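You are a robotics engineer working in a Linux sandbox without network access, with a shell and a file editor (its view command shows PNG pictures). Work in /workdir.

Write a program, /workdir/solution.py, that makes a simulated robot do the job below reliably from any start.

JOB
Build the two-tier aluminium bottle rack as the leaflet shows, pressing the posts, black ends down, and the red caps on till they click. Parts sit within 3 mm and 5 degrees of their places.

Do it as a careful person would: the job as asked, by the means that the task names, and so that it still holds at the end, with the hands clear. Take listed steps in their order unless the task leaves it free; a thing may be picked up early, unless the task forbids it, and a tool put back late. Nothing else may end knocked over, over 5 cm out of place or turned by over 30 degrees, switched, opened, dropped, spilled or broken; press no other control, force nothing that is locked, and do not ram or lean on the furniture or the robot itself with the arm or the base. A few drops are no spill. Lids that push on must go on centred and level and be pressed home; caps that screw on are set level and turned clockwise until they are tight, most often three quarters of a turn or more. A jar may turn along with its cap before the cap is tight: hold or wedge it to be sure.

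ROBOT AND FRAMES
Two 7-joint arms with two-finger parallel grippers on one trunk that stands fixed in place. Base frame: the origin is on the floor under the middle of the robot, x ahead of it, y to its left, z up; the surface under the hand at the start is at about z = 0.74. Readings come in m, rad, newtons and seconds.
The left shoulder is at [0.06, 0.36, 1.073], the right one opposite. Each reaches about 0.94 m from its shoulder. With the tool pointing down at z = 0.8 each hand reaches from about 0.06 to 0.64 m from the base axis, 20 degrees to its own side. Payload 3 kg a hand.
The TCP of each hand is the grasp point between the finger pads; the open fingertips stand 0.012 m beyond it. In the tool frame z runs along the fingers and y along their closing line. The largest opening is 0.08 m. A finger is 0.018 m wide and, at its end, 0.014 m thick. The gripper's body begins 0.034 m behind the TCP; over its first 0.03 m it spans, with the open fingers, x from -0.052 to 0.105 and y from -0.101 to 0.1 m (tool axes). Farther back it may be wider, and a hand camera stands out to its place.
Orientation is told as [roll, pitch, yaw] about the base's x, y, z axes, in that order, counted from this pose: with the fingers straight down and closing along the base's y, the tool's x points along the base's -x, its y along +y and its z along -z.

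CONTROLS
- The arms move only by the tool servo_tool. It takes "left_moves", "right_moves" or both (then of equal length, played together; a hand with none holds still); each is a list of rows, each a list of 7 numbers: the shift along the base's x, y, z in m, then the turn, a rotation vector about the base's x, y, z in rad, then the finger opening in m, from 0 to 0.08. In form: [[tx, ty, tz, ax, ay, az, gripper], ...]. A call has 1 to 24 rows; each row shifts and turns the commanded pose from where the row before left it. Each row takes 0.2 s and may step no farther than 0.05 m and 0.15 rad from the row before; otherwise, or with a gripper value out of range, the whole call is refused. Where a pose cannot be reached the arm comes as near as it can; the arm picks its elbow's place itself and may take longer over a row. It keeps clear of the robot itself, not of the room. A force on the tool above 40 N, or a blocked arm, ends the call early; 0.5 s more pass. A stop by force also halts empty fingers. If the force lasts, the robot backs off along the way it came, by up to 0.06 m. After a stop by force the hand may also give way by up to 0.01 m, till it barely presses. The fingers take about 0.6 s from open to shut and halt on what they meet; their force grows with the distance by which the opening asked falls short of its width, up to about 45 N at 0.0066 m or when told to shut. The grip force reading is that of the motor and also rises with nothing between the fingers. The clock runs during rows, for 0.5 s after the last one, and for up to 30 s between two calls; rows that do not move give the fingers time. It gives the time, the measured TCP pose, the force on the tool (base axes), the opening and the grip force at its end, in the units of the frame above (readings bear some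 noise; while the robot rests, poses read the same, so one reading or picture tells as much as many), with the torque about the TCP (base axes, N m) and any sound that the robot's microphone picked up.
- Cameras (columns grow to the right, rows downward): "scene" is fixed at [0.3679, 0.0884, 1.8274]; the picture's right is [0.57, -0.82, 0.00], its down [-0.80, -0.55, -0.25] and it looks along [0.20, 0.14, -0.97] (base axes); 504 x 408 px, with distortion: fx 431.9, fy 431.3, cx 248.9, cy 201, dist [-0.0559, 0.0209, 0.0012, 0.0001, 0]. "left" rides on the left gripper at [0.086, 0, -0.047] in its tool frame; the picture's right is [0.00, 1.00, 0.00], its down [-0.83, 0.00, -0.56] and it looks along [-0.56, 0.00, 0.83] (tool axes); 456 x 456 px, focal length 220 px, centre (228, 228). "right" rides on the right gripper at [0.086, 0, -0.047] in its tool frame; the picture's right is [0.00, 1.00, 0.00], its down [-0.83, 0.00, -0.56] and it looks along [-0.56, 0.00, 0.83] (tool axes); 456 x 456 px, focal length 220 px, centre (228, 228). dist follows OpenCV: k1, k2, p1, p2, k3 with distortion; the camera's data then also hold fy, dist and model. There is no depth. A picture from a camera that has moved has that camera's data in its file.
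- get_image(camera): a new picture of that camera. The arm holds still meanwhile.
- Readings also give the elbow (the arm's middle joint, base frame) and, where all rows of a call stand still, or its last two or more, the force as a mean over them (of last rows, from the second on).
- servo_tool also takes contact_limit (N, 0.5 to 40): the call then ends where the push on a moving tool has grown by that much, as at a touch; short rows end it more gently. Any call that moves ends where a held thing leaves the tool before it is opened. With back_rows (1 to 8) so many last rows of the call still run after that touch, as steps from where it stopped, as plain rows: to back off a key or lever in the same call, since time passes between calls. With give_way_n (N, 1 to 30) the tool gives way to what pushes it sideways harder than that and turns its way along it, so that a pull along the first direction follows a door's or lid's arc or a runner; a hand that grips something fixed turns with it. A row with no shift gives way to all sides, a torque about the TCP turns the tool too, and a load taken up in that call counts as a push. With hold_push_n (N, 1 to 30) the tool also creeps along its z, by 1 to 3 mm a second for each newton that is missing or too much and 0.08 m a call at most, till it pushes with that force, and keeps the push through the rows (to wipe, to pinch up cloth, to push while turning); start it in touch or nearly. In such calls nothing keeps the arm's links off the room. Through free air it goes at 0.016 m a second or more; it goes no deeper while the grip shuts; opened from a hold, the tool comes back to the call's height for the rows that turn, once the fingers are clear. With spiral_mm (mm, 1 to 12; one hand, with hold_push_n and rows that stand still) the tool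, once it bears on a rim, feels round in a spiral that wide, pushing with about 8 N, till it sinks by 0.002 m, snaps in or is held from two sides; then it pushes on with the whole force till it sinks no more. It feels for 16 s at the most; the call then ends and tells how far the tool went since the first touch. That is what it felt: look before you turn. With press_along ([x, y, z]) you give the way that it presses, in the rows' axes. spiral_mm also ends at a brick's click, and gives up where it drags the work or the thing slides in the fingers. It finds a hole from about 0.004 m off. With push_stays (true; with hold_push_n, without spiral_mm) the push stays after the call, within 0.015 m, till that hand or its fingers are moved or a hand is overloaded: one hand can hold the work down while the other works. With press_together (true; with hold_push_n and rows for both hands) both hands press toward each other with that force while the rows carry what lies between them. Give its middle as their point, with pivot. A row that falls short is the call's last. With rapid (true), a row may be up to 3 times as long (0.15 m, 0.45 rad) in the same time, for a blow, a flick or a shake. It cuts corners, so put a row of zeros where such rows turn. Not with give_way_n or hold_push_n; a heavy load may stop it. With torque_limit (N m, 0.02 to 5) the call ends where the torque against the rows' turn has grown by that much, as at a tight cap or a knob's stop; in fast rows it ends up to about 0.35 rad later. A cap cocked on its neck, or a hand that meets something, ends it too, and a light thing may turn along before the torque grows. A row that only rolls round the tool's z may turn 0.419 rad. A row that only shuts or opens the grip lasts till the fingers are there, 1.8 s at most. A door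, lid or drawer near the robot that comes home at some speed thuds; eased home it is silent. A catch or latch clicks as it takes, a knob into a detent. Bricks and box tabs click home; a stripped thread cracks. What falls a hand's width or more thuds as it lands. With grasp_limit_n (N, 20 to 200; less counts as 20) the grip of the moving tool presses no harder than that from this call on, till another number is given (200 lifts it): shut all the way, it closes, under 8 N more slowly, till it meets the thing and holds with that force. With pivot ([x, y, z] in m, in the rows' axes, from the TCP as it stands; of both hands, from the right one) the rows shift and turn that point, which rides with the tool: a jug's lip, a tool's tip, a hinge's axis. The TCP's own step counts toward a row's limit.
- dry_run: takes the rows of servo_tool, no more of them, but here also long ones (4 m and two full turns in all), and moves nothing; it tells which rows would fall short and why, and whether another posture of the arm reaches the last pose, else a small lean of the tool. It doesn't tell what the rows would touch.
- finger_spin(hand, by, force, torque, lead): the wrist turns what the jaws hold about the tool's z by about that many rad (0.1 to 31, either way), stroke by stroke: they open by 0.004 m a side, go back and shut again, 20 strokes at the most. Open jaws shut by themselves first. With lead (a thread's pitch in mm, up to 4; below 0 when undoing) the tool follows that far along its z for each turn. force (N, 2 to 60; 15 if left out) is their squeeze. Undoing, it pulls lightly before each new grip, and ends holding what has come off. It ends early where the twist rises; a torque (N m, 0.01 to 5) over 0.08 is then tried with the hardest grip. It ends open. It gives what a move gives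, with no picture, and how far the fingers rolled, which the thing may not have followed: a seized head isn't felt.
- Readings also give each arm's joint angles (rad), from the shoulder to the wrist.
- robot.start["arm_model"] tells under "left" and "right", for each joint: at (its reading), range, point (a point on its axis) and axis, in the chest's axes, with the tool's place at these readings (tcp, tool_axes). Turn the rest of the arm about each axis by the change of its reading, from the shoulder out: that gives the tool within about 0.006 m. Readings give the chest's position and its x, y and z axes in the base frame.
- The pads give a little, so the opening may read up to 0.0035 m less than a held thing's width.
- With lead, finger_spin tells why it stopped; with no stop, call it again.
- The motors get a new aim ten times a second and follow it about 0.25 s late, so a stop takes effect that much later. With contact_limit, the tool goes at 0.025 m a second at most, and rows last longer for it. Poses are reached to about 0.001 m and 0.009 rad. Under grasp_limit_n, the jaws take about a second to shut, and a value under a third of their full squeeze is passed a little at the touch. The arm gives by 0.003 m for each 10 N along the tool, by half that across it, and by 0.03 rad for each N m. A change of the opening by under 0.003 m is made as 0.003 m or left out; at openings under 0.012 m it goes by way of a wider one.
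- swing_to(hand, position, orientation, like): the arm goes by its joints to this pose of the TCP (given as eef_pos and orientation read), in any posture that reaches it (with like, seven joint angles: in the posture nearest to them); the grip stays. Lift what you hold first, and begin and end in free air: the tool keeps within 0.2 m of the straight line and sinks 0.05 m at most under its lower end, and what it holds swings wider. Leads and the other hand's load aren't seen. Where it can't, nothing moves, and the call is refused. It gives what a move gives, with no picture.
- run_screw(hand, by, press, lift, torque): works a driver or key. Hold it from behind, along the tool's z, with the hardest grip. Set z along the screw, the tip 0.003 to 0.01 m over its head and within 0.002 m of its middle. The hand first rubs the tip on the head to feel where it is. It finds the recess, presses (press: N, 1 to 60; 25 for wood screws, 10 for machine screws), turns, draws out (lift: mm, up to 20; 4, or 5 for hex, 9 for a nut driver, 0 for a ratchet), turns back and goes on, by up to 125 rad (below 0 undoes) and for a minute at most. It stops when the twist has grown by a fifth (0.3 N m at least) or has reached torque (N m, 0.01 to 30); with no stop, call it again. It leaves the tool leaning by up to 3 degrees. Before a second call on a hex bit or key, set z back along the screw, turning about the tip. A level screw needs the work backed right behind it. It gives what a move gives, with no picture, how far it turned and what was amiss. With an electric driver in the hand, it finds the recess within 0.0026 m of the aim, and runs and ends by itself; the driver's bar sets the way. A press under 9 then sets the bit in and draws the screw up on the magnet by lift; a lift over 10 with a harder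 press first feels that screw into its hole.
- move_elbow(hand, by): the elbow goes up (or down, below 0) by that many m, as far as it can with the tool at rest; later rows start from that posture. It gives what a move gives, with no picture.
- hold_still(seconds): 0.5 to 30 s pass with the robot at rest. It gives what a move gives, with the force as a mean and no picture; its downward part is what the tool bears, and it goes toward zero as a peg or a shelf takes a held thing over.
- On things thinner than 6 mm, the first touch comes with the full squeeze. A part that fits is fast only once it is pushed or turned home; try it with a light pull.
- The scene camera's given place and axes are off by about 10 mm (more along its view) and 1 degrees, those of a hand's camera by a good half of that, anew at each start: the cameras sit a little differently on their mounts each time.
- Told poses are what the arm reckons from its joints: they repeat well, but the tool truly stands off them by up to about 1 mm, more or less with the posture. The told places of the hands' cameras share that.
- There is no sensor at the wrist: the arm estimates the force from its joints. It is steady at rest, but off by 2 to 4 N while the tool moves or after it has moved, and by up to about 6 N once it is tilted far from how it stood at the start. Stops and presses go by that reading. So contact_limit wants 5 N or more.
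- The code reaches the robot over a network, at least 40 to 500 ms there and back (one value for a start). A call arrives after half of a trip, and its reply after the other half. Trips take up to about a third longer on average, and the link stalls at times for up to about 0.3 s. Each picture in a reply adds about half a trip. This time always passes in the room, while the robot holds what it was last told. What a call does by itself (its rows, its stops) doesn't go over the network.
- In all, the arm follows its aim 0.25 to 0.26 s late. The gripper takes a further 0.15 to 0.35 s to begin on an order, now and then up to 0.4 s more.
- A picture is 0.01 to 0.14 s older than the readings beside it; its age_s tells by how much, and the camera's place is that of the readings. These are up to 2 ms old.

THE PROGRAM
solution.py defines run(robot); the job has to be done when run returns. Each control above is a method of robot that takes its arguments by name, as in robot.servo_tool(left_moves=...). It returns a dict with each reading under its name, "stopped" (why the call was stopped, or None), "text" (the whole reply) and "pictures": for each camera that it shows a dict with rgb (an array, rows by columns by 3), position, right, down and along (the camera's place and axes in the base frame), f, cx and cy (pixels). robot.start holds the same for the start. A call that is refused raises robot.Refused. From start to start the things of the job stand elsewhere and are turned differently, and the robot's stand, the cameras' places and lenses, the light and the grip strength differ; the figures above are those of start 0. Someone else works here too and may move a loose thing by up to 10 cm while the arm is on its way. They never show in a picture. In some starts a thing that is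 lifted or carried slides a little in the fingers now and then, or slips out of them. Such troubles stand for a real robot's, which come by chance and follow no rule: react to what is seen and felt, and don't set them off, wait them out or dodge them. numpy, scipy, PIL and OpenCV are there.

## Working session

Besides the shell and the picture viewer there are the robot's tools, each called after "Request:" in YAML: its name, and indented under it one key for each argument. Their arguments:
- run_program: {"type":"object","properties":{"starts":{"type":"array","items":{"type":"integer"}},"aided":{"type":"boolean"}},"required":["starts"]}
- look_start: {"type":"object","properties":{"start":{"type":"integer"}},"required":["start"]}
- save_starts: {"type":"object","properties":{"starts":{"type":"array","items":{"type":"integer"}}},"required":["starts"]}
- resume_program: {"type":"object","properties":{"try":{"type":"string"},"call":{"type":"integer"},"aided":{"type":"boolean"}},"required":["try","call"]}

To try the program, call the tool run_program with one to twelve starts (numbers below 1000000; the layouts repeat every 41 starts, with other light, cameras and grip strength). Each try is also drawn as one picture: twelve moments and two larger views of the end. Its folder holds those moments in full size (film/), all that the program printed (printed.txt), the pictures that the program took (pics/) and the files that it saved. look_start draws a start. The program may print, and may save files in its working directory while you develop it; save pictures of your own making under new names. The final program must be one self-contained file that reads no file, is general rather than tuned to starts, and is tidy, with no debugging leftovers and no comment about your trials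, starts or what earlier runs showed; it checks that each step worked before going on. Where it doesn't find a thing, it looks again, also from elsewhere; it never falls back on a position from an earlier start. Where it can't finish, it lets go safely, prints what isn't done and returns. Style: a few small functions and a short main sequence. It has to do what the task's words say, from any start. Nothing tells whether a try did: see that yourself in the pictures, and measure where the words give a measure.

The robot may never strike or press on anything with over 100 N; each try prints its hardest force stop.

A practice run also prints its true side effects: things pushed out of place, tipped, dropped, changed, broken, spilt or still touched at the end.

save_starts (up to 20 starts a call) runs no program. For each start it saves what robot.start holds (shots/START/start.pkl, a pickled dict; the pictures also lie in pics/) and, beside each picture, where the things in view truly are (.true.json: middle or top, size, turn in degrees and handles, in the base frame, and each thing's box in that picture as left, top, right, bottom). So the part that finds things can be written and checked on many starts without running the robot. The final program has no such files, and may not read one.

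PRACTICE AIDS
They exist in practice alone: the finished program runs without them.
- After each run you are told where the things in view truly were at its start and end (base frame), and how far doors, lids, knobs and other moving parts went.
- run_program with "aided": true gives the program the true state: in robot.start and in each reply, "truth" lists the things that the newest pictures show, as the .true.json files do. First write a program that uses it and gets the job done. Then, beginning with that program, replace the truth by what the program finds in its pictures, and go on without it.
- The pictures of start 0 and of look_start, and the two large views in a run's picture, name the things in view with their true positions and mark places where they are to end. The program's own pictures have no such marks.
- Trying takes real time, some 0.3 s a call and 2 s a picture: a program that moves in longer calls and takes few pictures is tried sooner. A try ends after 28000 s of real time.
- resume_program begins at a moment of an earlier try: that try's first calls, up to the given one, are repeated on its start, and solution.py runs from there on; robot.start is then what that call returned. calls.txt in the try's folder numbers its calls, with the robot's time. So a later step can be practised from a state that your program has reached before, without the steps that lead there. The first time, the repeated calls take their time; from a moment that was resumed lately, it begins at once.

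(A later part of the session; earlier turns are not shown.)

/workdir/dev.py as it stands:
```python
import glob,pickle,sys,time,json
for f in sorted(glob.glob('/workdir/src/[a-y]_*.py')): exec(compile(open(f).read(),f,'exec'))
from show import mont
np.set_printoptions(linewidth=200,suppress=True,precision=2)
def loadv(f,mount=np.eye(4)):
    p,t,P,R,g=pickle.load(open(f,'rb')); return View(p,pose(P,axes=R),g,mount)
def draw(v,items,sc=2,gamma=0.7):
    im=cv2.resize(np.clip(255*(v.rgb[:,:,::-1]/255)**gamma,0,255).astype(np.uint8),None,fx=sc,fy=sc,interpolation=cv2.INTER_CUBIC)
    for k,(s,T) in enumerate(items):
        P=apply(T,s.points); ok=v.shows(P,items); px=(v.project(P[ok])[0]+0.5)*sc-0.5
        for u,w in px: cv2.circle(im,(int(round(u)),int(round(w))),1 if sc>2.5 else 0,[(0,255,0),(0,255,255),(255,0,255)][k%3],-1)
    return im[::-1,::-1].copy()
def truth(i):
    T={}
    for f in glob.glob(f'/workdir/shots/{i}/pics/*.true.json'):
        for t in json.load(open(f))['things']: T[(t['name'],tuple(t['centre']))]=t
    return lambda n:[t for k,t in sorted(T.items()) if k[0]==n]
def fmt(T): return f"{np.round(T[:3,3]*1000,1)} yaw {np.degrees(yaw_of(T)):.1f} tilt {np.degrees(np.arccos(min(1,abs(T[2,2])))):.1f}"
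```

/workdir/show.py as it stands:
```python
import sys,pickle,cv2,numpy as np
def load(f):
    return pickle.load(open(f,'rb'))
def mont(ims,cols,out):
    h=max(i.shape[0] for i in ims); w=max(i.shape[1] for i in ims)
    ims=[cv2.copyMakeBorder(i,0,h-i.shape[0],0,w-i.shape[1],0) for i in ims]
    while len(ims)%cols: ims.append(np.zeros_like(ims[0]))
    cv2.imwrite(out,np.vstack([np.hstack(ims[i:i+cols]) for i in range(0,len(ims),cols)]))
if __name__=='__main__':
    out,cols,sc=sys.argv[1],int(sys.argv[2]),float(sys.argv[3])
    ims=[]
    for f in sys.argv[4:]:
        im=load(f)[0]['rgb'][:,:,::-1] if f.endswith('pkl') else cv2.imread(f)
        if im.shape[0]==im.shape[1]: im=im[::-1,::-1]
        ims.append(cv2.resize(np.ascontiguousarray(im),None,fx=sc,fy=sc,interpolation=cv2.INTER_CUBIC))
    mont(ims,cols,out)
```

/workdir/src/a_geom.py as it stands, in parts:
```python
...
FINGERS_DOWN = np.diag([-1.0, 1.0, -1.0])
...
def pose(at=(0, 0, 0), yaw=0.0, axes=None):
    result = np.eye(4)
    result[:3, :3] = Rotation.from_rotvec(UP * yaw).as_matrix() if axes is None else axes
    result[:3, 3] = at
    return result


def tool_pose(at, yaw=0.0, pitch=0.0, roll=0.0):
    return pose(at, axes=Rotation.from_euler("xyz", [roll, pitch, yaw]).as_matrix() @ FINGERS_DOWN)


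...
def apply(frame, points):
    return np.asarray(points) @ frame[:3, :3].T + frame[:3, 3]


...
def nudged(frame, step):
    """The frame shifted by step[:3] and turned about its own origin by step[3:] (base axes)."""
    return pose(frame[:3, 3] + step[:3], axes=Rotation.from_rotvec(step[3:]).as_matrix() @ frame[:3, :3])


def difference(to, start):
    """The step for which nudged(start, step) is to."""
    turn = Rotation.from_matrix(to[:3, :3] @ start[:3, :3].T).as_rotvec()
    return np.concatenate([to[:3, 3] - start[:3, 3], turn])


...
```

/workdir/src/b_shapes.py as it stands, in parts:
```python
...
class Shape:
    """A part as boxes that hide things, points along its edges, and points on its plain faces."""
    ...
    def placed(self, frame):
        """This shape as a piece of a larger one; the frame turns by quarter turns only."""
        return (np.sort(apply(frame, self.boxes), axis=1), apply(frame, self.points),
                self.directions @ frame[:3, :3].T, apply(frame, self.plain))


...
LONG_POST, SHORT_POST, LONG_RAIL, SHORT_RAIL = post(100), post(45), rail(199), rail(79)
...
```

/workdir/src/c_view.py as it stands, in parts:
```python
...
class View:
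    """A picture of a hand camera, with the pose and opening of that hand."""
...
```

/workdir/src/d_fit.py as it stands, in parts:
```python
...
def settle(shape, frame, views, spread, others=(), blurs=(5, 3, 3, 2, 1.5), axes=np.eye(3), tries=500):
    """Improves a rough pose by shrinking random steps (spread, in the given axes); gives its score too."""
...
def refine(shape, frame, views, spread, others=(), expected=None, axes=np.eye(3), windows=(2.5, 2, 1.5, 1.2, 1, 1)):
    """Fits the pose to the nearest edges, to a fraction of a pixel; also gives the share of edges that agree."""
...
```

Request:
run_program:
  starts: [0]

```text
start 0: the program crashed; ended at 410 s after 211 calls; force stops 2, the hardest at 46 N; side effects: rack joint on the floor; picture: runs/009_start0/film.png
truly, at the start (base frame, m): rack base frame middle [0.676, 0.233, 0.765], turned -18.0 degrees; rack shelf middle [0.491, 0.553, 0.767], turned -76.0 degrees; rack shelf middle [0.729, 0.573, 0.773], turned -92.0 degrees; corner joint middle [0.646, 0.017, 0.775], turned -83.0 degrees; corner joint middle [0.654, -0.045, 0.775], turned -83.0 degrees; corner joint middle [0.662, -0.106, 0.775], turned -83.0 degrees; corner joint middle [0.67, -0.168, 0.775], turned -83.0 degrees; long rail middle [0.556, -0.065, 0.754], turned -83.0 degrees; short rail middle [0.595, 0.0, 0.754], turned -83.0 degrees; long rail middle [0.509, -0.071, 0.754], turned -83.0 degrees; short rail middle [0.61, -0.119, 0.754], turned -83.0 degrees; back guard rail middle [0.704, -0.069, 0.763], turned -83.0 degrees; long post middle [0.742, 0.05, 0.794], turned -83.0 degrees; long post middle [0.747, 0.005, 0.794], turned -83.0 degrees; long post middle [0.753, -0.04, 0.794], turned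 -83.0 degrees; long post middle [0.759, -0.084, 0.794], turned -83.0 degrees
truly, at the end (base frame, m): rack base frame middle [0.386, 0.0, 0.765], turned -90.0 degrees; rack shelf middle [0.386, 0.001, 0.779], turned -90.0 degrees; rack shelf middle [0.729, 0.573, 0.773], turned -92.0 degrees; corner joint middle [0.429, -0.104, 0.821], turned 91.0 degrees; corner joint middle [0.428, 0.104, 0.879], turned -180.0 degrees; corner joint middle [0.344, -0.103, 0.88], turned 0.0 degrees; corner joint middle [0.302, 0.284, 0.017], turned -114.0 degrees; long rail middle [0.556, -0.065, 0.754], turned -83.0 degrees; short rail middle [0.595, 0.0, 0.754], turned -83.0 degrees; long rail middle [0.51, -0.071, 0.754], turned -82.0 degrees; short rail middle [0.61, -0.119, 0.754], turned -83.0 degrees; back guard rail middle [0.704, -0.069, 0.763], turned -83.0 degrees; long post middle [0.435, 0.111, 0.818], turned 0.0 degrees; long post middle [0.497, -0.111, 0.771], turned -172.0 degrees; long post middle [0.379, 0.111, 0.813], turned -179.0 degrees; long post middle [0.336, -0.11, 0.819], turned -90.0 degrees
Traceback (most recent call last):
  File "solution.py", line 799, in run
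    fit(bench, part, place)
    ~~~^^^^^^^^^^^^^^^^^^^^
  File "solution.py", line 717, in fit
    hand, turn = pick(bench, part, bench.rack.frame @ place)
                 ~~~~^^^^^^^^^^^^^^^^^^^^^^^^^^^^^^^^^^^^^^^
  File "solution.py", line 690, in pick
    plan = plan_grasp(bench, part, goal, bench.hands)
  File "solution.py", line 657, in plan_grasp
    raise Trouble(f"no way to take the {kind.name}")
<run_path>.Trouble: no way to take the long rail
```

```bash
cd /workdir && sed -n '/^red/,$p' runs/009_start0/log.txt | cut -c1-260 | sed 's/stopped in row \([0-9]*\) ([a-z ]*): the force on the tool changed by as much as was asked.*got/TOUCH\1/' | head -150
```

```text
red [0.97905284 0.97768134 0.98012954]
  move left [329.    0.1 879.1] yaw -14.1 tilt 0.2 err [-0.6 -0.2  0.1  2.1 -3.6 -0.8] gap 0.0319   #53 t=114.3 F=[-0.2, 0.4, 1.2] 
  move left [318.9  -0.7 878.9] yaw -0.4 tilt 0.3 err [-0.5 -1.1 -0.1  4.  -4.  -3.1] gap 0.0319   #54 t=115.6 F=[1.2, 1.5, 0.9] 
  look #55 left
relocate rack 0.8 [385.9  -0.  740.2] yaw -90.3 tilt 0.0 [ 0.5 -0.1  0.2  2.1 -1.7 -0.7]
red [1.0063062 1.4272416 1.0085039]
PICK shelf left [ 0.  0. 20.] yaw -90.0 tilt 0.0 3.141592653589793 0.02
  move left [490.3 552.6 823.3] yaw 14.0 tilt 7.5 err [-0.5  0.1  0.1  0.4  4.9 -4. ] gap 0.0199   #56 t=120.5 F=[-0.8, -0.7, 0.5] 
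  move left [490.1 551.9 819. ] yaw 14.1 tilt 7.6 err [-0.7 -0.6  0.7  3.8  3.7 -2.6] gap 0.0199   #57 t=121.6 F=[-0.3, 0.2, 0.6] 
  look #58 left
relocate shelf 0.84 [493.1 553.  753.1] yaw 104.5 tilt 7.5 [-0.3  0.4 -0.4 -3.5  3.9  0.4]
  move left [489.7 552.5 802.9] yaw 14.2 tilt 7.7 err [-0.8 -0.5 -0.  -1.3 -2.4 -0.2] gap 0.0199   #59 t=123.5 F=[0.4, 1.2, 1.7] 
  move left [490.  552.5 772.8] yaw 14.1 tilt 7.7 err [-0.5 -0.5 -0.1 -1.3 -2.4 -2.2] gap 0.0199 {'contact_limit': 12}  #60 t=125.7 F=[0.7, 1.3, 1.0] 
  move left [489.8 552.5 773. ] yaw 14.1 tilt 7.7 err [-0.6 -0.4  0.1 -1.  -1.8 -1.6] gap 0.0058   #61 t=127.4 F=[0.6, 1.3, 0.9] 
  move left [489.6 552.1 797.9] yaw 14.1 tilt 7.7 err [-0.6 -0.7 -0.  -0.7 -1.4 -1.2] gap 0.0058   #62 t=129.0 F=[0.9, 0.5, -2.0] 
  move left [489.9 552.  841.2] yaw 14.1 tilt 7.6 err [-0.2 -0.6 -0.7 -1.1  0.9 -1.9] gap 0.0058   #63 t=130.3 F=[0.8, 0.1, -2.1] 
  move left [454.9  -1.7 923.7] yaw -0.4 tilt 0.2 err [-0.2 -0.9 -0.8  5.4  2.7 -0.4] gap 0.0058   #64 t=134.1 F=[-0.6, 1.0, -0.7] 
  look #65 left
hold 0.75 [-0.2 -0.5 -0.5  3.3 -5.3  5.1]
relocate rack 0.77 [385.8   0.6 740. ] yaw -90.2 tilt 0.1 [-0.1  0.7 -0.2  1.7 -1.3  0.6]
  move left [384.7   0.2 830.1] yaw -0.3 tilt 0.1 err [-0.1 -0.5 -0.3 -0.6 -1.3 -4.1] gap 0.0058   #66 t=136.7 F=[-0.4, 0.5, -0.8] 
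  move left [384.7   0.4 820. ] yaw 0.2 tilt 0.1 err [-0.1 -0.3  0.3 -1.6  0.7  3.9] gap 0.0058   #67 t=137.8 F=[-0.7, 0.9, -1.3] 
  look #68 left
hold 0.86 [-0.4 -0.1  0.1 -3.1  9.3  0.7]
  move left [385.2   0.6 812.9] yaw 0.2 tilt 0.6 err [ 0.8 -0.3  0.1  0.5 -3.   3.1] gap 0.0058   #69 t=139.6 F=[0.6, -0.2, -0.3] 
  move left [384.9   1.3 784.9] yaw 0.1 tilt 0.3 err [0.5 0.4 3.1 0.5 2.  2.1] gap 0.0058 {'contact_limit': 8} stopped in row 16 (left hand): the force on the tool changed by as much as was asked; the commanded pose now lies on the row's line, as far along as 
LEFT TO GO [0.5 0.4 1.1 0.5 2.  2.1]
  move left [385.    1.3 784.7] yaw 0.2 tilt 0.4 err [ 0.1  0.  -0.2  0.  -1.   1. ] gap 0.0178   #71 t=145.4 F=[-0.4, 0.9, -0.2] 
  move left [384.9   1.2 835. ] yaw 0.1 tilt 0.4 err [-0.  -0.1  0.1  0.  -0.7 -0.3] gap 0.0178   #72 t=147.1 F=[1.1, 0.9, -0.5] 
  look #73 left
relocate rack 0.76 [385.7   0.2 740.2] yaw -90.1 tilt 0.1 [-0.2 -0.5  0.2 -0.2  2.5  1.8]
relocate shelf 0.81 [385.9   0.6 764.8] yaw 90.0 tilt 0.1 [ 0.1 -0.   0.8 -0.3  0.6  3.1]
PLACED shelf [ 0.2  0.4  0.6 -0.1 -1.9  1.3]
PICK long post left [ 0.  0. 86.] yaw -0.0 tilt 0.0 1.5707963267948966 0.034
  move left [384.3   0.8 875.1] yaw 0.2 tilt 0.4 err [-0.6 -0.5 -0.2  0.  -0.6  0.8] gap 0.0338   #74 t=150.1 F=[0.6, 0.8, 0.0] 
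  move left [742.7  48.8 875. ] yaw -82.9 tilt 0.2 err [ 0.1 -0.2 -0.3  1.9  1.4 -1.8] gap 0.0338   #75 t=153.9 F=[-0.8, 0.8, 0.3] 
  look #76 left
relocate long post 0.84 [741.9  49.8 744.5] yaw -83.4 tilt 0.1 [ -0.6   0.8   0.3  -1.   -1.  -10.8]
  move left [742.3  49.8 860.8] yaw -83.4 tilt 0.1 err [ 0.4 -0.1  0.3  3.2  0.4  1.1] gap 0.0338   #77 t=155.8 F=[-0.3, 1.3, 1.6] 
  move left [742.4  49.5 830. ] yaw -83.4 tilt 0.4 err [ 0.5 -0.4 -0.5 -3.3 -4.3  0.1] gap 0.0338 {'contact_limit': 12}  #78 t=158.2 F=[0.0, 1.4, 1.7] 
  move left [742.3  49.4 830.1] yaw -83.4 tilt 0.5 err [ 0.3 -0.4 -0.3 -4.4 -3.5  0.1] gap 0.0194   #79 t=159.9 F=[0.2, 1.4, 1.9] 
  move left [742.2  49.8 855.5] yaw -83.3 tilt 0.4 err [ 0.1  0.1  0.2 -3.6 -0.6  2. ] gap 0.0194   #80 t=161.5 F=[0.6, 0.9, 1.3] 
  move left [742.8  50.2 949.5] yaw -83.4 tilt 0.4 err [ 0.7  0.5 -0.2 -2.7 -0.5 -0.5] gap 0.0194   #81 t=163.1 F=[0.4, 1.8, -0.5] 
  move left [436.3 109.8 949.5] yaw -0.2 tilt 0.5 err [-0.2 -0.5 -0.2 -2.1 -3.7 -2. ] gap 0.0194   #82 t=166.8 F=[0.6, -0.9, -0.8] 
  move left [435.3 109.6 886.3] yaw -0.4 tilt 0.5 err [-1.2 -0.7  0.4 -0.1 -1.7 -5. ] gap 0.0194   #83 t=168.1 F=[-0.6, 1.0, 0.1] 
  look #84 left
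hold 0.81 [-0.3  0.   0.2 -2.1 -7.1  0.1]
relocate rack 0.71 [385.4   0.8 740.3] yaw -90.1 tilt 0.2 [-0.3  0.6  0.1  0.1 -4.4 -0.2]
  move left [435.6 110.6 878.9] yaw -0.3 tilt 0.4 err [ 0.2 -0.2 -0.5  1.8 -1.4 -2.9] gap 0.0194   #85 t=170.4 F=[0.0, 0.4, 0.0] 
  move left [435.5 110.5 855.7] yaw -0.3 tilt 0.4 err [ 0.1 -0.3  4.3  1.8 -1.4 -2.9] gap 0.0194 {'contact_limit': 8} stopped in row 14 (left hand): the force on the tool changed by as much as was asked; the commanded pose now lies on the row's line, as far al
LEFT TO GO [ 0.1 -0.3  2.3  1.8 -1.4 -2.9]
  move left [435.8 110.3 854.3] yaw -0.3 tilt 0.5 err [ 0.3 -0.2 10.6 -0.  -3.  -0. ] gap 0.0194 {'contact_limit': 28} stopped in row 13 (left hand): the force on the tool changed by as much as was asked; the commanded pose now lies on the row's line, as far a
LEFT TO GO [ 0.4 -0.5  0.9  1.8 -4.4 -2.9]
  move left [435.7 110.5 854.3] yaw 0.0 tilt 0.4 err [ 0.3 -0.3  0.9 -1.2 -4.4  2.1] gap 0.0194   #88 t=178.7 F=[0.9, -2.2, 2.7] 
  move left [435.3 111.4 853.2] yaw -0.0 tilt 0.4 err [-0.2  0.7 -0.4  3.1  8.7  1.6] gap 0.0324   #89 t=180.4 F=[1.1, -0.4, 0.6] 
  move left [435.1 110.9 903. ] yaw -0.0 tilt 0.4 err [-0.3 -0.  -0.5  0.3  6.5  1.2] gap 0.0324   #90 t=182.1 F=[0.8, 0.3, 0.3] 
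  look #91 left
relocate rack 0.75 [385.7   0.5 740.6] yaw -89.8 tilt 0.4 [ 0.4 -0.3  0.3 -1.  -2.8  5.6]
relocate long post 0.89 [435.6 110.5 767.7] yaw -0.1 tilt 0.5 [ 0.1 -0.2  0.1  1.2 11.6  1. ]
PLACED long post [ 0.4 -0.2 -0.3  2.1 14.4 -4.6]
PICK long post right [ 0.  0. 86.] yaw 180.0 tilt 0.0 4.71238898038469 0.034
  move left [ 359.5  430.1 1009.7] yaw -0.1 tilt 0.2 err [-0.5  0.1 -0.3  0.   4.  -2. ] gap 0.0324   #92 t=185.8 F=[-1.2, -0.1, 0.6] 
  move right [749.5   4.5 874.4] yaw 97.1 tilt 0.4 err [ 1.2  0.2 -0.8 -4.3 -5.4 -1.3] gap 0.0343   #93 t=190.1 F=[-1.7, -0.7, -1.0] 
  look #94 right
relocate long post 0.78 [748.    3.6 744.3] yaw -82.3 tilt 0.0 [-0.2 -0.7  0.1 -0.  -0.1  9.1]
  move right [749.1   3.6 860.2] yaw 97.5 tilt 0.3 err [ 1.1 -0.1 -0.1  2.7 -4.3 -3.4] gap 0.0343   #95 t=192.2 F=[-1.3, 1.2, 0.0] 
  move right [748.8   3.2 830.2] yaw 97.5 tilt 0.3 err [ 0.8 -0.5 -0.1  2.7 -4.3 -3.4] gap 0.0343 {'contact_limit': 12}  #96 t=194.3 F=[-1.8, -1.2, 0.2] 
  move right [748.9   3.2 830.3] yaw 97.5 tilt 0.3 err [ 0.7 -0.4  0.1  2.1 -3.3 -2.6] gap 0.0194   #97 t=196.0 F=[-1.7, -1.3, 0.3] 
  move right [748.8   3.3 855.5] yaw 97.5 tilt 0.3 err [ 0.4 -0.2  0.2  1.5 -2.4 -1.9] gap 0.0194   #98 t=197.6 F=[-1.9, -1.7, -1.3] 
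  move right [748.8   3.4 949.6] yaw 97.5 tilt 0.2 err [ 0.3 -0.  -0.6  0.9  0.1 -1.5] gap 0.0194   #99 t=199.1 F=[-1.5, 0.1, -1.2] 
  move right [ 435.8 -110.4  950.4] yaw -0.0 tilt 0.3 err [ 1.  -0.3  0.2  1.3  3.8  0.1] gap 0.0195   #100 t=203.2 F=[-2.0, -0.6, 0.3] 
  move right [ 435.3 -109.7  887.6] yaw -0.0 tilt 0.2 err [0.5 0.4 0.7 2.3 5.8 0.1] gap 0.0195   #101 t=204.5 F=[-2.6, -0.5, -0.1] 
  look #102 right
hold 0.52 [-0.1 -0.6 -0.3  1.8 11.3 -0.6]
relocate rack 0.74 [387.    0.2 740.8] yaw -89.5 tilt 0.5 [ 1.3 -0.3  0.2  2.  -2.6  5.2]
  move right [ 436.7 -109.3  880. ] yaw 0.4 tilt 1.1 err [0.5 0.5 0.2 0.5 3.7 2.5] gap 0.0194   #103 t=206.8 F=[-2.3, -0.9, -0.5] 
  move right [ 437.5 -109.5  876.9] yaw 0.4 tilt 1.0 err [ 1.3  0.3 25.1  0.5  4.7  2.5] gap 0.0194 {'contact_limit': 8} stopped in row 5 (right hand): the force on the tool changed by as much as was asked; the commanded pose now lies on the row's line, as far
LEFT TO GO [ 1.3  0.3 23.1  0.5  4.7  2.5]
  move right [ 438.3 -108.6  876.6] yaw 0.4 tilt 1.0 err [ 0.8  0.9 11.7  0.   0.   0. ] gap 0.0194 {'contact_limit': 28}  #105 t=212.1 F=[-3.6, -1.7, 25.0] 
LEFT TO GO [ 2.1  1.2 22.8  0.5  4.7  2.5]
  move right [ 441.4 -107.8  876.1] yaw 0.3 tilt 1.7 err [ 5.2  2.  22.3  3.5 -7.3  0.6] gap 0.0195  stopped in row 4 (right hand): the force on the tool passed its limit at 46 N (the readings are from after the stop); the commanded pose is now the measured on
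  move right [ 441.2 -107.9  875.7] yaw 0.3 tilt 1.7 err [-0.2 -0.1 -0.4  2.   0.   0.1] gap 0.0324   #107 t=215.2 F=[-1.7, -1.3, 0.1] stops so far: 1, the hardest at 46 N
  move right [ 440.8 -108.   925.8] yaw 0.3 tilt 1.7 err [-0.5 -0.2 -0.2  1.5  0.   0. ] gap 0.0324   #108 t=216.8 F=[-0.6, 0.6, -0.2] stops so far: 1, the hardest at 46 N
  look #109 right
relocate rack 0.8 [386.8   0.3 740.8] yaw -89.6 tilt 0.6 [-0.2  0.  -0.   1.5 -0.6 -1.2]
relocate long post 0.46 [ 436.6 -111.3  767.6] yaw -179.4 tilt 3.3 [ -1.1  -1.9  -0.4  35.4 -35.1   1.5]
PLACED long post [ -0.7  -1.8  -0.3  33.9 -34.6   2.7]
PICK long post right [ 0.  0. 86.] yaw 180.0 tilt 0.0 4.71238898038469 0.034
  move right [753.5 -40.9 898.8] yaw 97.3 tilt 0.3 err [-0.4 -0.6 -0.6 -3.4  3.8  1.6] gap 0.0324   #110 t=222.1 F=[-2.2, -0.4, -0.4] stops so far: 1, the hardest at 46 N
  move right [754.6 -40.1 875.2] yaw 97.2 tilt 0.1 err [ 0.7  0.2  0.  -1.8 -1.   0.7] gap 0.0324   #111 t=223.1 F=[-0.8, -0.5, 1.0] stops so far: 1, the hardest at 46 N
  look #112 right
relocate long post 0.83 [753.8 -41.2 744.4] yaw -82.7 tilt 0.0 [-0.1 -0.9  0.3 -0.2 -0.2  2.6]
  move right [754.1 -41.3 860.5] yaw 97.2 tilt 0.1 err [ 0.3 -0.1  0.1 -1.6 -0.9 -2. ] gap 0.0324   #113 t=225.1 F=[-1.8, -0.9, 0.5] stops so far: 1, the hardest at 46 N
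  move right [753.9 -41.8 829.7] yaw 97.3 tilt 0.1 err [ 0.1 -0.6 -0.7 -1.6 -0.9 -1. ] gap 0.0324 {'contact_limit': 12}  #114 t=227.3 F=[-1.9, -1.2, 1.3] stops so far: 1, the hardest at 46 N
  move right [753.9 -41.8 830. ] yaw 97.3 tilt 0.1 err [ 0.1 -0.5 -0.3 -1.2 -0.7 -0.7] gap 0.0194   #115 t=229.1 F=[-1.8, -1.1, 1.3] stops so far: 1, the hardest at 46 N
  move right [753.6 -41.4 855.3] yaw 97.2 tilt 0.1 err [-0.3  0.1  0.1 -0.9 -0.5 -1.6] gap 0.0194   #116 t=230.8 F=[-1.5, -0.9, -1.7] stops so far: 1, the hardest at 46 N
  move right [753.6 -41.7 974.1] yaw 97.2 tilt 0.1 err [-0.2 -0.3 -0.3 -0.7 -0.4 -1.2] gap 0.0194   #117 t=232.4 F=[-3.5, -0.6, -1.1] stops so far: 1, the hardest at 46 N
  move right [334.8 109.6 973.7] yaw 0.9 tilt 0.3 err [ 0.5  0.2 -0.7  1.8  5.2  9.7] gap 0.0194   #118 t=236.7 F=[-1.0, -1.5, -0.6] stops so far: 1, the hardest at 46 N
  move right [334.7 110.5 886. ] yaw 0.3 tilt 0.4 err [ 0.4  1.1 -0.3 -0.2  1.2 -1.3] gap 0.0194   #119 t=238.2 F=[-2.2, -1.7, 0.7] stops so far: 1, the hardest at 46 N
  look #120 right
hold 0.47 [ 0.2 -0.4 -0.2  2.8  8.2 -0.7]
relocate rack 0.7 [386.5  -0.5 740.7] yaw -89.7 tilt 0.4 [-0.2 -0.7 -0.2 -4.8  2.1 -2.3]
  move right [334.6 110.2 878.3] yaw 0.4 tilt 1.1 err [-0.1  0.4 -0.2  0.8 -4.8  3.7] gap 0.0194   #121 t=240.7 F=[-0.8, -0.8, -0.8] stops so far: 1, the hardest at 46 N
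  move right [334.8 110.1 876.4] yaw 0.3 tilt 1.1 err [ 0.1  0.3 25.9  0.8 -4.8  1.7] gap 0.0194 {'contact_limit': 8} stopped in row 4 (right hand): the force on the tool changed by as much as was asked; the commanded pose now lies on the row's line, as far al
LEFT TO GO [ 0.1  0.3 23.9  0.8 -4.8  1.7]
  move right [335.7 111.3 875.8] yaw 0.4 tilt 0.9 err [ 0.9  1.2 11.4 -2.   3.   2. ] gap 0.0194 {'contact_limit': 28}  #123 t=245.9 F=[-3.7, -3.8, 23.5] stops so far: 1, the hardest at 46 N
LEFT TO GO [ 1.   1.5 23.3 -1.2 -1.8  3.6]
  move right [337.6 112.2 875.4] yaw 0.4 tilt 1.1 err [ 2.9  2.4 22.9  3.8 -4.7  3.7] gap 0.0195  stopped in row 4 (right hand): the force on the tool passed its limit at 43 N (the readings are from after the stop); the commanded pose is now the measured one #
  move right [338.  112.5 875.3] yaw 0.4 tilt 1.2 err [ 0.4  0.3 -0.1  0.  -2.  -0. ] gap 0.0324   #125 t=249.0 F=[-2.1, 0.3, 0.6] stops so far: 2, the hardest at 46 N
  move right [338.4 111.8 925.2] yaw 0.3 tilt 1.2 err [ 0.7 -0.5 -0.2  0.  -1.5 -2. ] gap 0.0324   #126 t=250.7 F=[-0.9, -0.1, -0.1] stops so far: 2, the hardest at 46 N
  look #127 right
relocate rack 0.74 [386.2  -0.3 740.5] yaw -89.8 tilt 0.4 [-0.3  0.1 -0.1 -1.4  1.  -1.9]
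relocate long post 0.49 [334.3 111.8 766.9] yaw 176.8 tilt 0.3 [ -1.5   2.5  -0.2   6.1   8.3 -60.6]
PLACED long post [ -1.4   2.2  -0.    7.5   7.2 -58.7]
PICK long post right [ 0.  0. 86.] yaw 90.0 tilt 0.0 0.0 0.034
  move right [759.9 -85.6 900.1] yaw 7.3 tilt 0.3 err [ 0.4 -0.6  0.5  4.4 -2.3  1.5] gap 0.0324   #128 t=255.5 F=[-3.3, -0.9, -0.1] stops so far: 2, the hardest at 46 N
  move right [759.6 -84.3 876.5] yaw 7.3 tilt 0.2 err [ 0.1  0.7  1.3 -2.   0.9  2.5] gap 0.0324   #129 t=256.6 F=[-1.2, -1.6, 0.9] stops so far: 2, the hardest at 46 N
  look #130 right
relocate long post 0.86 [759.7 -84.4 743.9] yaw -83.0 tilt 0.1 [ 0.3  0.6 -0.3  0.4  0.4 -2.7]
  move right [759.8 -84.  861.2] yaw 6.8 tilt 0.0 err [-0.   0.4  1.3 -0.2 -1.2 -3.8] gap 0.0324   #131 t=258.6 F=[-0.7, 0.5, -0.1] stops so far: 2, the hardest at 46 N
  move right [759.7 -83.8 829.9] yaw 6.8 tilt 0.2 err [-0.1  0.6  0.  -2.4  0.5 -3.8] gap 0.0324 {'contact_limit': 12}  #132 t=260.9 F=[-2.2, -0.3, 0.0] stops so far: 2, the hardest at 46 N
  move right [759.8 -83.8 830.1] yaw 6.8 tilt 0.2 err [ 0.   0.5  0.2 -1.8  0.4 -2.9] gap 0.0196   #133 t=262.6 F=[-2.2, -0.2, 0.1] stops so far: 2, the hardest at 46 N
  move right [759.5 -84.1 854.5] yaw 6.8 tilt 0.2 err [-0.3  0.  -0.4 -1.4  0.3 -2.2] gap 0.0196   #134 t=264.2 F=[-1.7, -0.8, -0.8] stops so far: 2, the hardest at 46 N
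  move right [759.5 -84.5 973.8] yaw 6.8 tilt 0.3 err [-0.2 -0.4 -0.6 -1.3  2.2 -1.6] gap 0.0196   #135 t=265.7 F=[-2.0, 0.4, -1.4] stops so far: 2, the hardest at 46 N
  move right [ 336.6 -108.1  974.2] yaw -0.0 tilt 0.6 err [ 0.8  1.5 -0.2 -0.3 -3.1  0.7] gap 0.0196   #136 t=269.7 F=[-2.0, -1.4, -0.1] stops so far: 2, the hardest at 46 N
  move right [ 335.8 -108.7  886.4] yaw -0.1 tilt 0.6 err [-0.   0.9 -0.3  0.7 -3.1 -0.3] gap 0.0196   #137 t=271.2 F=[-2.4, -1.6, -2.0] stops so far: 2, the hardest at 46 N
  look #138 right
hold 0.89 [-0.8 -0.  -0.2  1.5  6.6  0.3]
relocate rack 0.79 [387.1  -0.2 740.7] yaw -89.6 tilt 0.4 [0.9 0.2 0.2 3.7 0.5 3.8]
  move right [ 337.1 -110.3  879.2] yaw 0.4 tilt 0.9 err [ 0.7 -0.3 -0.1 -0.5 -4.   3.7] gap 0.0196   #139 t=274.4 F=[-1.4, 0.3, 0.9] stops so far: 2, the hardest at 46 N
  move right [ 336.8 -110.3  874.4] yaw 0.4 tilt 0.9 err [ 0.4 -0.3 23.1 -0.5 -4.   3.7] gap 0.0196 {'contact_limit': 8} stopped in row 5 (right hand): the force on the tool changed by as much as was asked; the commanded pose now lies on the row's line, as far
LEFT TO GO [ 0.4 -0.3 21.1 -0.5 -4.   3.7]
  move right [ 337.  -110.4  862.9] yaw 0.4 tilt 0.8 err [ 0.2 -0.1  0.5 -0.   2.   0. ] gap 0.0196 {'contact_limit': 28}  #141 t=279.8 F=[-3.4, 0.7, 0.8] stops so far: 2, the hardest at 46 N
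LEFT TO GO [ 0.6 -0.4  9.6 -0.5 -2.   3.7]
  move right [ 336.7 -109.8  855.7] yaw 0.0 tilt 0.5 err [ 0.3  0.2  2.4  1.5  3.  -3.3] gap 0.0196   #142 t=281.6 F=[-2.3, -0.8, 6.7] stops so far: 2, the hardest at 46 N
  move right [ 336.7 -109.8  855.8] yaw -0.1 tilt 0.5 err [ 0.2  0.1  1.9  1.1  2.3 -4.5] gap 0.0316   #143 t=283.5 F=[-1.4, -0.2, 0.4] stops so far: 2, the hardest at 46 N
  move right [ 336.  -109.2  903.2] yaw 0.0 tilt 0.6 err [-0.5  0.7 -1.2  2.8  1.7 -1.4] gap 0.0316   #144 t=285.2 F=[-2.5, -0.6, -1.2] stops so far: 2, the hardest at 46 N
  look #145 right
relocate rack 0.75 [386.9  -0.4 741.3] yaw -89.5 tilt 0.4 [-0.2 -0.2  0.5  1.4  0.5  1.5]
relocate long post 0.95 [ 337.9 -110.4  768.8] yaw -89.6 tilt 0.5 [ 0.2  0.1  1.5 -2.3 14.7  0.4]
PLACED long post [ 0.2  0.5  1.1 -3.7 14.2 -1.1]
PICK corner joint right [ 0.  0. 54.] yaw -90.0 tilt 0.0 0.0 0.029
  move right [605.7   8.  898.2] yaw 166.4 tilt 0.1 err [ 0.2  0.4 -2.3  0.3  0.1 -0.2] gap 0.0286   #146 t=292.0 F=[-1.9, -2.0, -0.6] stops so far: 2, the hardest at 46 N
  move right [638.5  22.6 898.4] yaw -172.7 tilt 0.3 err [-0.6  0.3 -1.6 -2.3  2.9  2. ] gap 0.0286   #147 t=293.5 F=[-1.6, 0.5, 0.9] stops so far: 2, the hardest at 46 N
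  move right [638.7  22.8 841.9] yaw -172.8 tilt 0.2 err [-0.4  0.5 -1.4  1.6 -3.6  0. ] gap 0.0286   #148 t=295.0 F=[-1.0, -0.3, -0.6] stops so far: 2, the hardest at 46 N
  look #149 right
relocate corner joint 0.68 [639.   22.1 744.3] yaw -83.0 tilt 0.1 [-0.1 -0.2  0.   0.3  0.3 -3.2]
  move right [638.7  22.8 827.3] yaw -172.8 tilt 0.2 err [-0.3  0.7 -1.   1.2 -4.   3.2] gap 0.0286   #150 t=297.1 F=[-3.5, -1.1, -0.5] stops so far: 2, the hardest at 46 N
  move right [639.   22.9 797.1] yaw -172.8 tilt 0.2 err [-0.   0.8 -1.2  1.2 -4.   3.2] gap 0.0286 {'contact_limit': 12}  #151 t=299.2 F=[-1.1, -0.6, 1.2] stops so far: 2, the hardest at 46 N
  move right [638.9  22.8 797.1] yaw -172.8 tilt 0.2 err [-0.1  0.5 -0.9  0.9 -3.   2.4] gap 0.0146   #152 t=300.9 F=[-1.0, -0.5, 1.2] stops so far: 2, the hardest at 46 N
```

View /workdir/runs/009_start0/film.png

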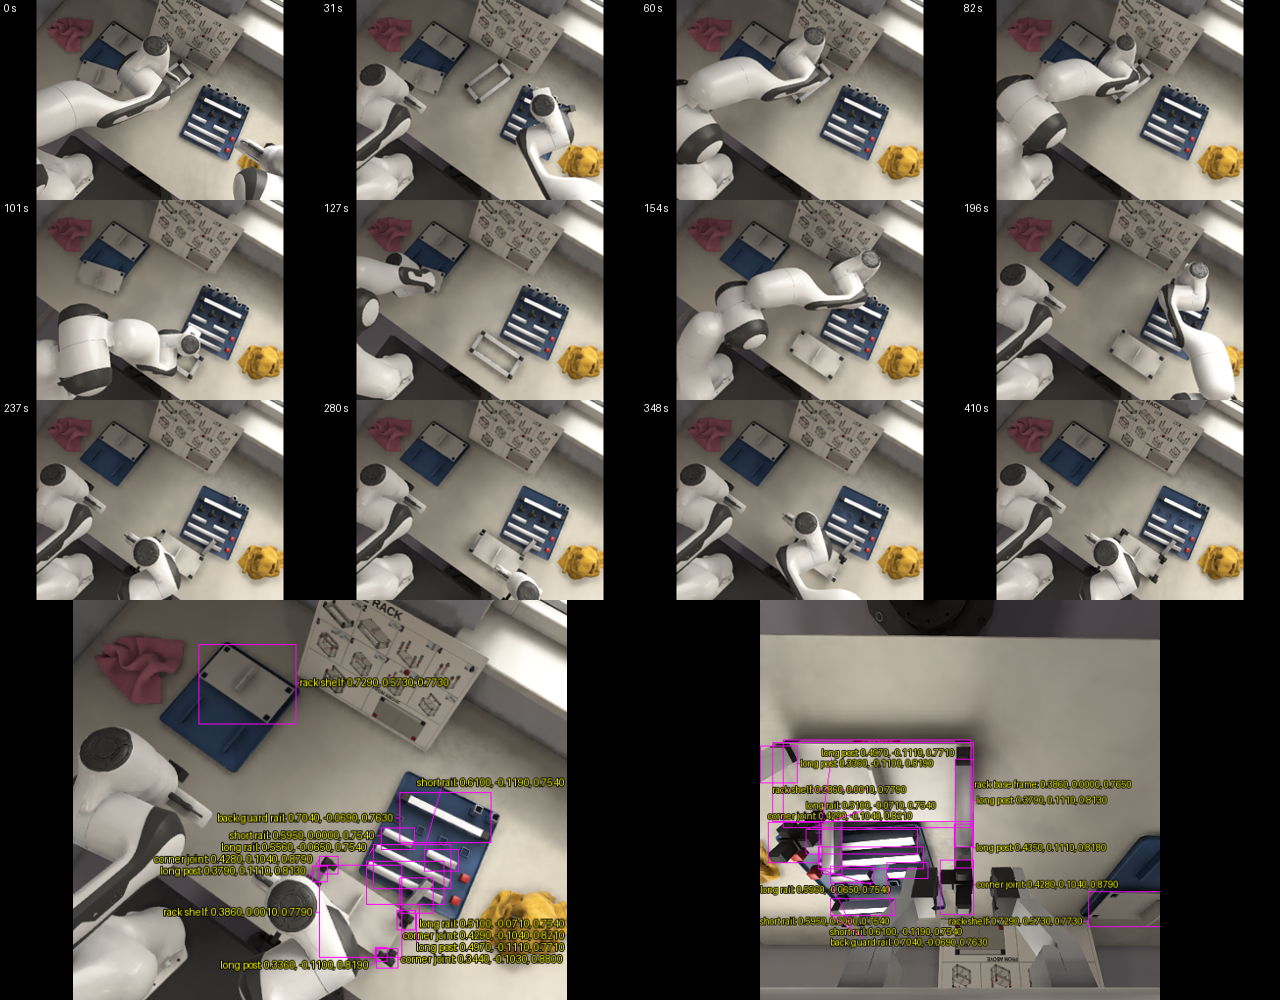

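```bash
cd /workdir && python3 - <<'E'
import cv2,numpy as np
from show import mont
ims=[cv2.imread(f'runs/009_start0/o{n:03d}.jpg')[::-1,::-1] for n in (84,102,120,138)]
ims=[cv2.resize(np.ascontiguousarray(i[150:620,330:580]),None,fx=1.3,fy=1.3,interpolation=cv2.INTER_CUBIC) for i in ims]
mont(ims,4,'v/m.png')
E
sed -n '/^PICK corner joint/,$p' runs/009_start0/log.txt | cut -c1-200 | sed 's/stopped in row \([0-9]*\) ([a-z ]*): the force on the tool changed.*/TOUCH\1/; s/stops so far.*//' | grep -v '^  move.*gap [0-9.]*   #' | head -70; cat runs/009_start0/printed.txt | head
```

```text
PICK corner joint right [ 0.  0. 54.] yaw -90.0 tilt 0.0 0.0 0.029
  look #149 right
relocate corner joint 0.68 [639.   22.1 744.3] yaw -83.0 tilt 0.1 [-0.1 -0.2  0.   0.3  0.3 -3.2]
  move right [639.   22.9 797.1] yaw -172.8 tilt 0.2 err [-0.   0.8 -1.2  1.2 -4.   3.2] gap 0.0286 {'contact_limit': 12}  #151 t=299.2 F=[-1.1, -0.6, 1.2] 
  look #158 right
hold 0.3 [-0.8 -0.3 -0.2 -0.4  5.9  0. ]
relocate rack 0.64 [386.6   0.5 740.9] yaw -89.6 tilt 0.4 [-0.3  0.9 -0.4  0.8  0.4 -2. ]
  move right [ 435.5 -109.9  898. ] yaw 0.2 tilt 0.5 err [-0.2  0.3 -0.4  2.5  0.1 -6.5] gap 0.0146 {'contact_limit': 8}  #160 t=318.1 F=[-0.9, -1.3, 0.4] 
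LEFT TO GO [-0.2  0.3 -2.4  2.5  0.1 -6.5]
  look #163 right
relocate rack 0.76 [386.7   0.3 740.8] yaw -89.6 tilt 0.2 [ 0.1 -0.1 -0.1  0.1  3.4  0. ]
relocate corner joint 0.34 [ 437.9 -109.6  847.5] yaw 91.2 tilt 0.8 [ 1.1 -0.  -0.3 -3.7 -8.1 15.5]
PLACED corner joint [-0.5  0.2  0.3 -0.1 -3.4 -0. ]
PICK corner joint right [ 0.  0. 54.] yaw 180.0 tilt 0.0 0.0 0.029
  look #166 right
relocate corner joint 0.52 [646.7 -39.5 744.4] yaw -82.8 tilt 0.0 [-0.2 -0.3  0.1  0.1 -0.4  0.8]
  move right [646.5 -39.6 798.9] yaw 97.3 tilt 0.1 err [-0.2 -0.1  0.5  0.4 -2.4  0.8] gap 0.0296 {'contact_limit': 12}  #168 t=332.1 F=[-2.2, -1.1, 0.2] 
  look #174 right
hold 0.41 [-1.4 -0.5  0.1 -1.  -8.  -0.7]
relocate rack 0.53 [386.    0.5 741.3] yaw -89.7 tilt 0.3 [-0.7  0.2  0.4  0.6 -0.7 -1.8]
  move right [433.2 110.9 903.2] yaw 0.2 tilt 0.3 err [-0.4  0.1  1.6 -0.9 -0.4 -1.7] gap 0.0144 {'contact_limit': 8}  #176 t=347.8 F=[-2.9, -0.9, 2.9] 
LEFT TO GO [-0.4  0.1 -0.4 -0.9 -0.4 -1.7]
  look #179 right
relocate rack 0.51 [385.8   1.2 741.8] yaw -89.4 tilt 0.4 [-0.2  0.7  0.6 -2.4 -3.4  5.6]
relocate corner joint 0.74 [435.8 110.5 847.9] yaw -179.5 tilt 0.1 [ 0.6  0.2 -0.9 -3.6  4.7  5. ]
PLACED corner joint [ 1.8 -1.  -1.4 -1.2  8.1 -0.6]
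PICK corner joint right [ 0.  0. 54.] yaw 90.0 tilt 0.0 0.0 0.029
  look #182 right
relocate corner joint 0.82 [ 655.1 -100.4  744.1] yaw -82.5 tilt 0.0 [ 0.5  0.4 -0.2 -0.  -0.7  5.8]
  move right [ 654.2 -100.   798. ] yaw 7.5 tilt 0.3 err [-0.9  0.4 -0.1 -4.7 -0.7 -0.3] gap 0.0274 {'contact_limit': 12}  #184 t=360.5 F=[-1.3, -0.4, 0.2] 
  look #190 right
hold 0.32 [ 1.2 -0.4 -0.2 -2.1  7.5  0.2]
relocate rack 0.49 [387.   -0.6 741.1] yaw -89.8 tilt 0.3 [ 1.2 -1.8 -0.7  0.5  1.8 -6. ]
  move right [ 336.5 -110.8  903.8] yaw 90.6 tilt 0.5 err [ 0.6  0.   4.3 -0.  -2.1  6.1] gap 0.0144 {'contact_limit': 8} TOUCH13
LEFT TO GO [ 0.6  0.   2.3 -0.  -2.1  6.1]
  look #195 right
relocate rack 0.51 [386.9  -0.9 741.1] yaw -89.7 tilt 0.3 [-0.1 -0.4  0.   0.9  0.7  1.6]
relocate corner joint 0.71 [ 337.6 -109.8  848.3] yaw 0.1 tilt 0.1 [ 0.6  1.2  0.6 -4.5  3.2 -2.8]
PLACED corner joint [ 0.4  1.8  0.7 -5.4  2.5 -4.4]
PICK corner joint right [ 0.  0. 54.] yaw 90.0 tilt 0.0 0.0 0.029
  look #198 right
relocate corner joint 0.78 [ 662.9 -162.   743.8] yaw -82.3 tilt 0.0 [ 0.5  0.3 -0.4  0.  -0.5  8.4]
  move right [ 662.7 -162.4  798.1] yaw 7.9 tilt 0.2 err [-0.2 -0.5  0.3 -2.5 -2.6  4. ] gap 0.0274 {'contact_limit': 12}  #200 t=390.8 F=[-1.5, 1.1, 0.4] 
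  look #206 right
hold 0.57 [-0.3 -1.  -0.3  2.4  8.6  0.2]
relocate rack 0.6 [386.1  -0.3 741.5] yaw -89.7 tilt 0.2 [-0.8  0.6  0.3 -3.  -0.4  0.3]
  move right [334.  109.5 900.2] yaw 0.5 tilt 0.6 err [-0.2 -0.3  0.1 -1.   3.6 -1.3] gap 0.0145 {'contact_limit': 8}  #208 t=406.3 F=[-1.3, -0.7, 0.1] 
LEFT TO GO [-0.2 -0.3 -1.9 -1.   3.6 -1.3]
  look #211 right
relocate rack 0.63 [385.7   0.2 741.5] yaw -89.7 tilt 0.3 [-0.4  0.5  0.   0.1 -1.4 -0.6]
relocate corner joint 0.34 [338.3 105.7 848.5] yaw -90.3 tilt 1.9 [  3.3  -3.7   0.1 -32.9   3.5 -11.6]
PLACED corner joint [ 0.5 -0.5  0.  -0.1  1.4  0.6]
Traceback (most recent call last):
  File "solution.py", line 799, in run
    fit(bench, part, place)
    ~~~^^^^^^^^^^^^^^^^^^^^
  File "solution.py", line 717, in fit
    hand, turn = pick(bench, part, bench.rack.frame @ place)
```

View /workdir/v/m.png

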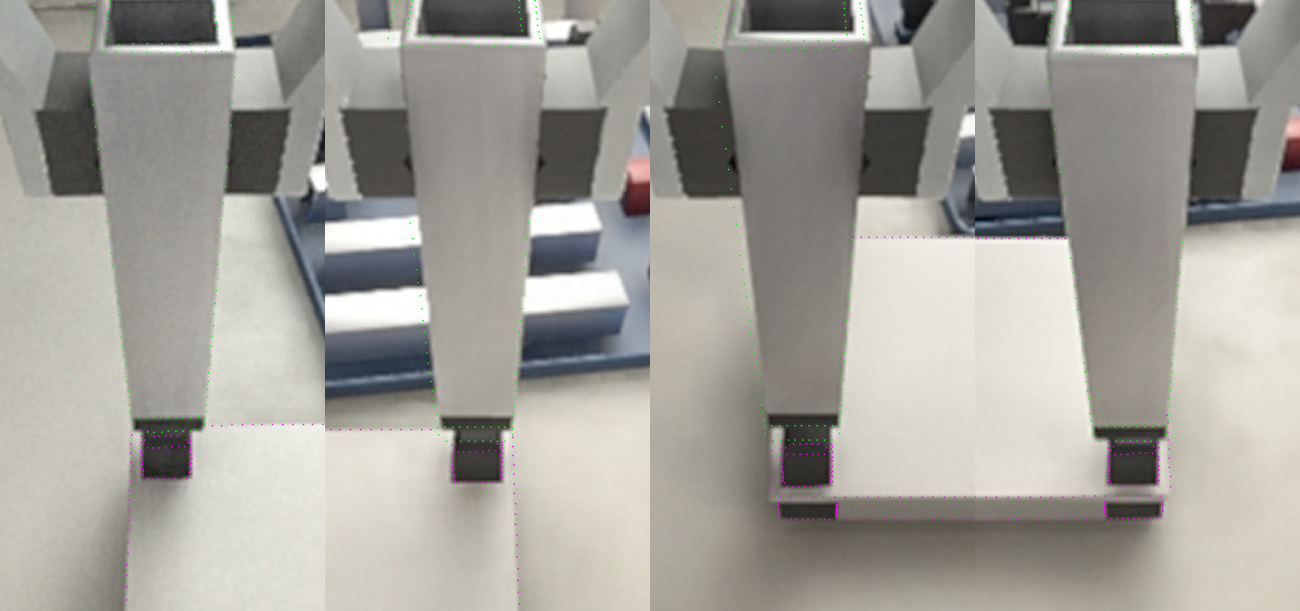

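```bash
cd /workdir && cat >> dev.py <<'E'
def tape(run):
    f=open(f'/workdir/runs/{run}/tape.pkl','rb'); out=[]
    while True:
        try: out.append(pickle.load(f))
        except EOFError: return out
def tview(tp,n,mount):
    name,kw,r=tp[n]; h=kw['camera']
    ro,pi,ya=r[h+'_orientation']
    return View(r['pictures'][h],tool_pose(r[h+'_eef_pos'],ya,pi,ro),r[h+'_finger_gap'],mount)
def mnt(*v): return nudged(np.eye(4),np.array(v)*1e-3)
def log(*a): print(*a)
E
cat > t4.py <<'E'
from dev import *
tp=tape('009_start0')
M={'left':mnt(-0.7,-1.8,-7.1,9,11.2,9.2),'right':mnt(-2.1,-1.1,-4,1,-.2,-.2)}
import subprocess; print(subprocess.getoutput('grep mount runs/009_start0/log.txt'))
print(tp[86][2]['text']); print(tp[87][2]['text'][-600:]); print(tp[87][2].keys())
ims=[]
for n in (84,102,120,138):
    v=tview(tp,n,M[tp[n][1]['camera']])
    piv=pose((0,0,-0.086)); sh=Shape([LONG_POST.placed(piv)])
    fr=v.tool@pose(axes=FINGERS_DOWN)
    sp=np.array([0.003,0.0015,0.002,0.01,0.03,0.01])
    s,f=settle(sh,fr,[v],sp,axes=v.tool[:3,:3],blurs=(5,3,3,2,1.5))
    s2,f=refine(sh,f,[v],sp,axes=v.tool[:3,:3])
    print(n,s,s2,np.kron(np.eye(2),v.tool[:3,:3].T)@difference(f,fr)*1000, 'foot',apply(f,[0,0,-0.086])*1000)
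    ims.append(draw(v,[(sh,f)],3)[200:900,520:860])
mont(ims,4,'v/m.png')
E
python3 t4.py
```

```text
mount [-2.  -1.2 -4.   0.9 -0.5  0.5] [705.1 -69.2 744.2] yaw -82.8 tilt 0.0 
mount [-0.8 -1.6 -7.4  9.2 11.4  8.6] [676.6 232.8 740.2] yaw 161.5 tilt 0.1 
clock: 174.0
left_eef_pos: [0.4355, 0.1105, 0.8557]
left_orientation: [0.005, -0.004, -0.005]
left_ft_force: [-0.4, -0.1, 2.2]
left_moment: [-0.07, -0.12, 0.0]
left_finger_gap: 0.0194
left_finger_force: 45.0
left_joint angles: [0.15, 0.15, 0.414, 2.562, -0.157, 0.447, 0.696]
left_elbow: [0.1761, 0.3091, 1.3741]
right_eef_pos: [0.3608, -0.4292, 1.0102]
right_orientation: [-0.005, 0.004, -0.002]
right_ft_force: [-1.5, -0.2, -0.8]
right_moment: [0.02, -0.14, -0.11]
right_finger_gap: 0.08
right_finger_force: 0.0
right_joint angles: [-0.099, -0.71, -0.133, 2.878, -0.112, 0.974, -0.134]
right_elbow: [-0.084, -0.3571, 1.3661]
left joints allow a turn about the tool's z of: [4.887, -1.396]
chest position: [0.0, -0.0001, 1.0729]
chest axes: [[1.0, 0.0, 0.0], [0.0, 1.0, 0.0], [0.0, 0.0, 1.0]]
stopped in row 14 (left hand): the force on the tool changed by as much as was asked; the commanded pose now lies on the row's line, as far along as the tool got
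05, 0.004, -0.002]
right_ft_force: [-1.5, 0.5, -0.3]
right_moment: [-0.05, -0.12, -0.12]
right_finger_gap: 0.08
right_finger_force: 0.1
right_joint angles: [-0.099, -0.71, -0.133, 2.878, -0.112, 0.974, -0.134]
right_elbow: [-0.084, -0.3571, 1.3661]
left joints allow a turn about the tool's z of: [4.887, -1.396]
chest position: [-0.0001, -0.0001, 1.0729]
chest axes: [[1.0, 0.0, 0.0001], [0.0, 1.0, 0.0], [-0.0001, 0.0, 1.0]]
heard: snap
stopped in row 13 (left hand): the force on the tool changed by as much as was asked; the commanded pose now lies on the row's line, as far along as the tool got
dict_keys(['stopped', 'text', 'clock', 'left_eef_pos', 'left_orientation', 'left_ft_force', 'left_moment', 'left_finger_gap', 'left_finger_force', 'left_joint angles', 'left_elbow', 'right_eef_pos', 'right_orientation', 'right_ft_force', 'right_moment', 'right_finger_gap', 'right_finger_force', 'right_joint angles', 'right_elbow', "left joints allow a turn about the tool's z of", 'chest position', 'chest axes', 'heard', 'stopped in row 13 (left hand)', 'pictures'])Traceback (most recent call last):
  File "/workdir/t4.py", line 8, in <module>
    v=tview(tp,n,M[tp[n][1]['camera']])
  File "/workdir/dev.py", line 26, in tview
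    ro,pi,ya=r[h+'_orientation']
             ~^^^^^^^^^^^^^^^^^^
KeyError: 'left_orientation'
```

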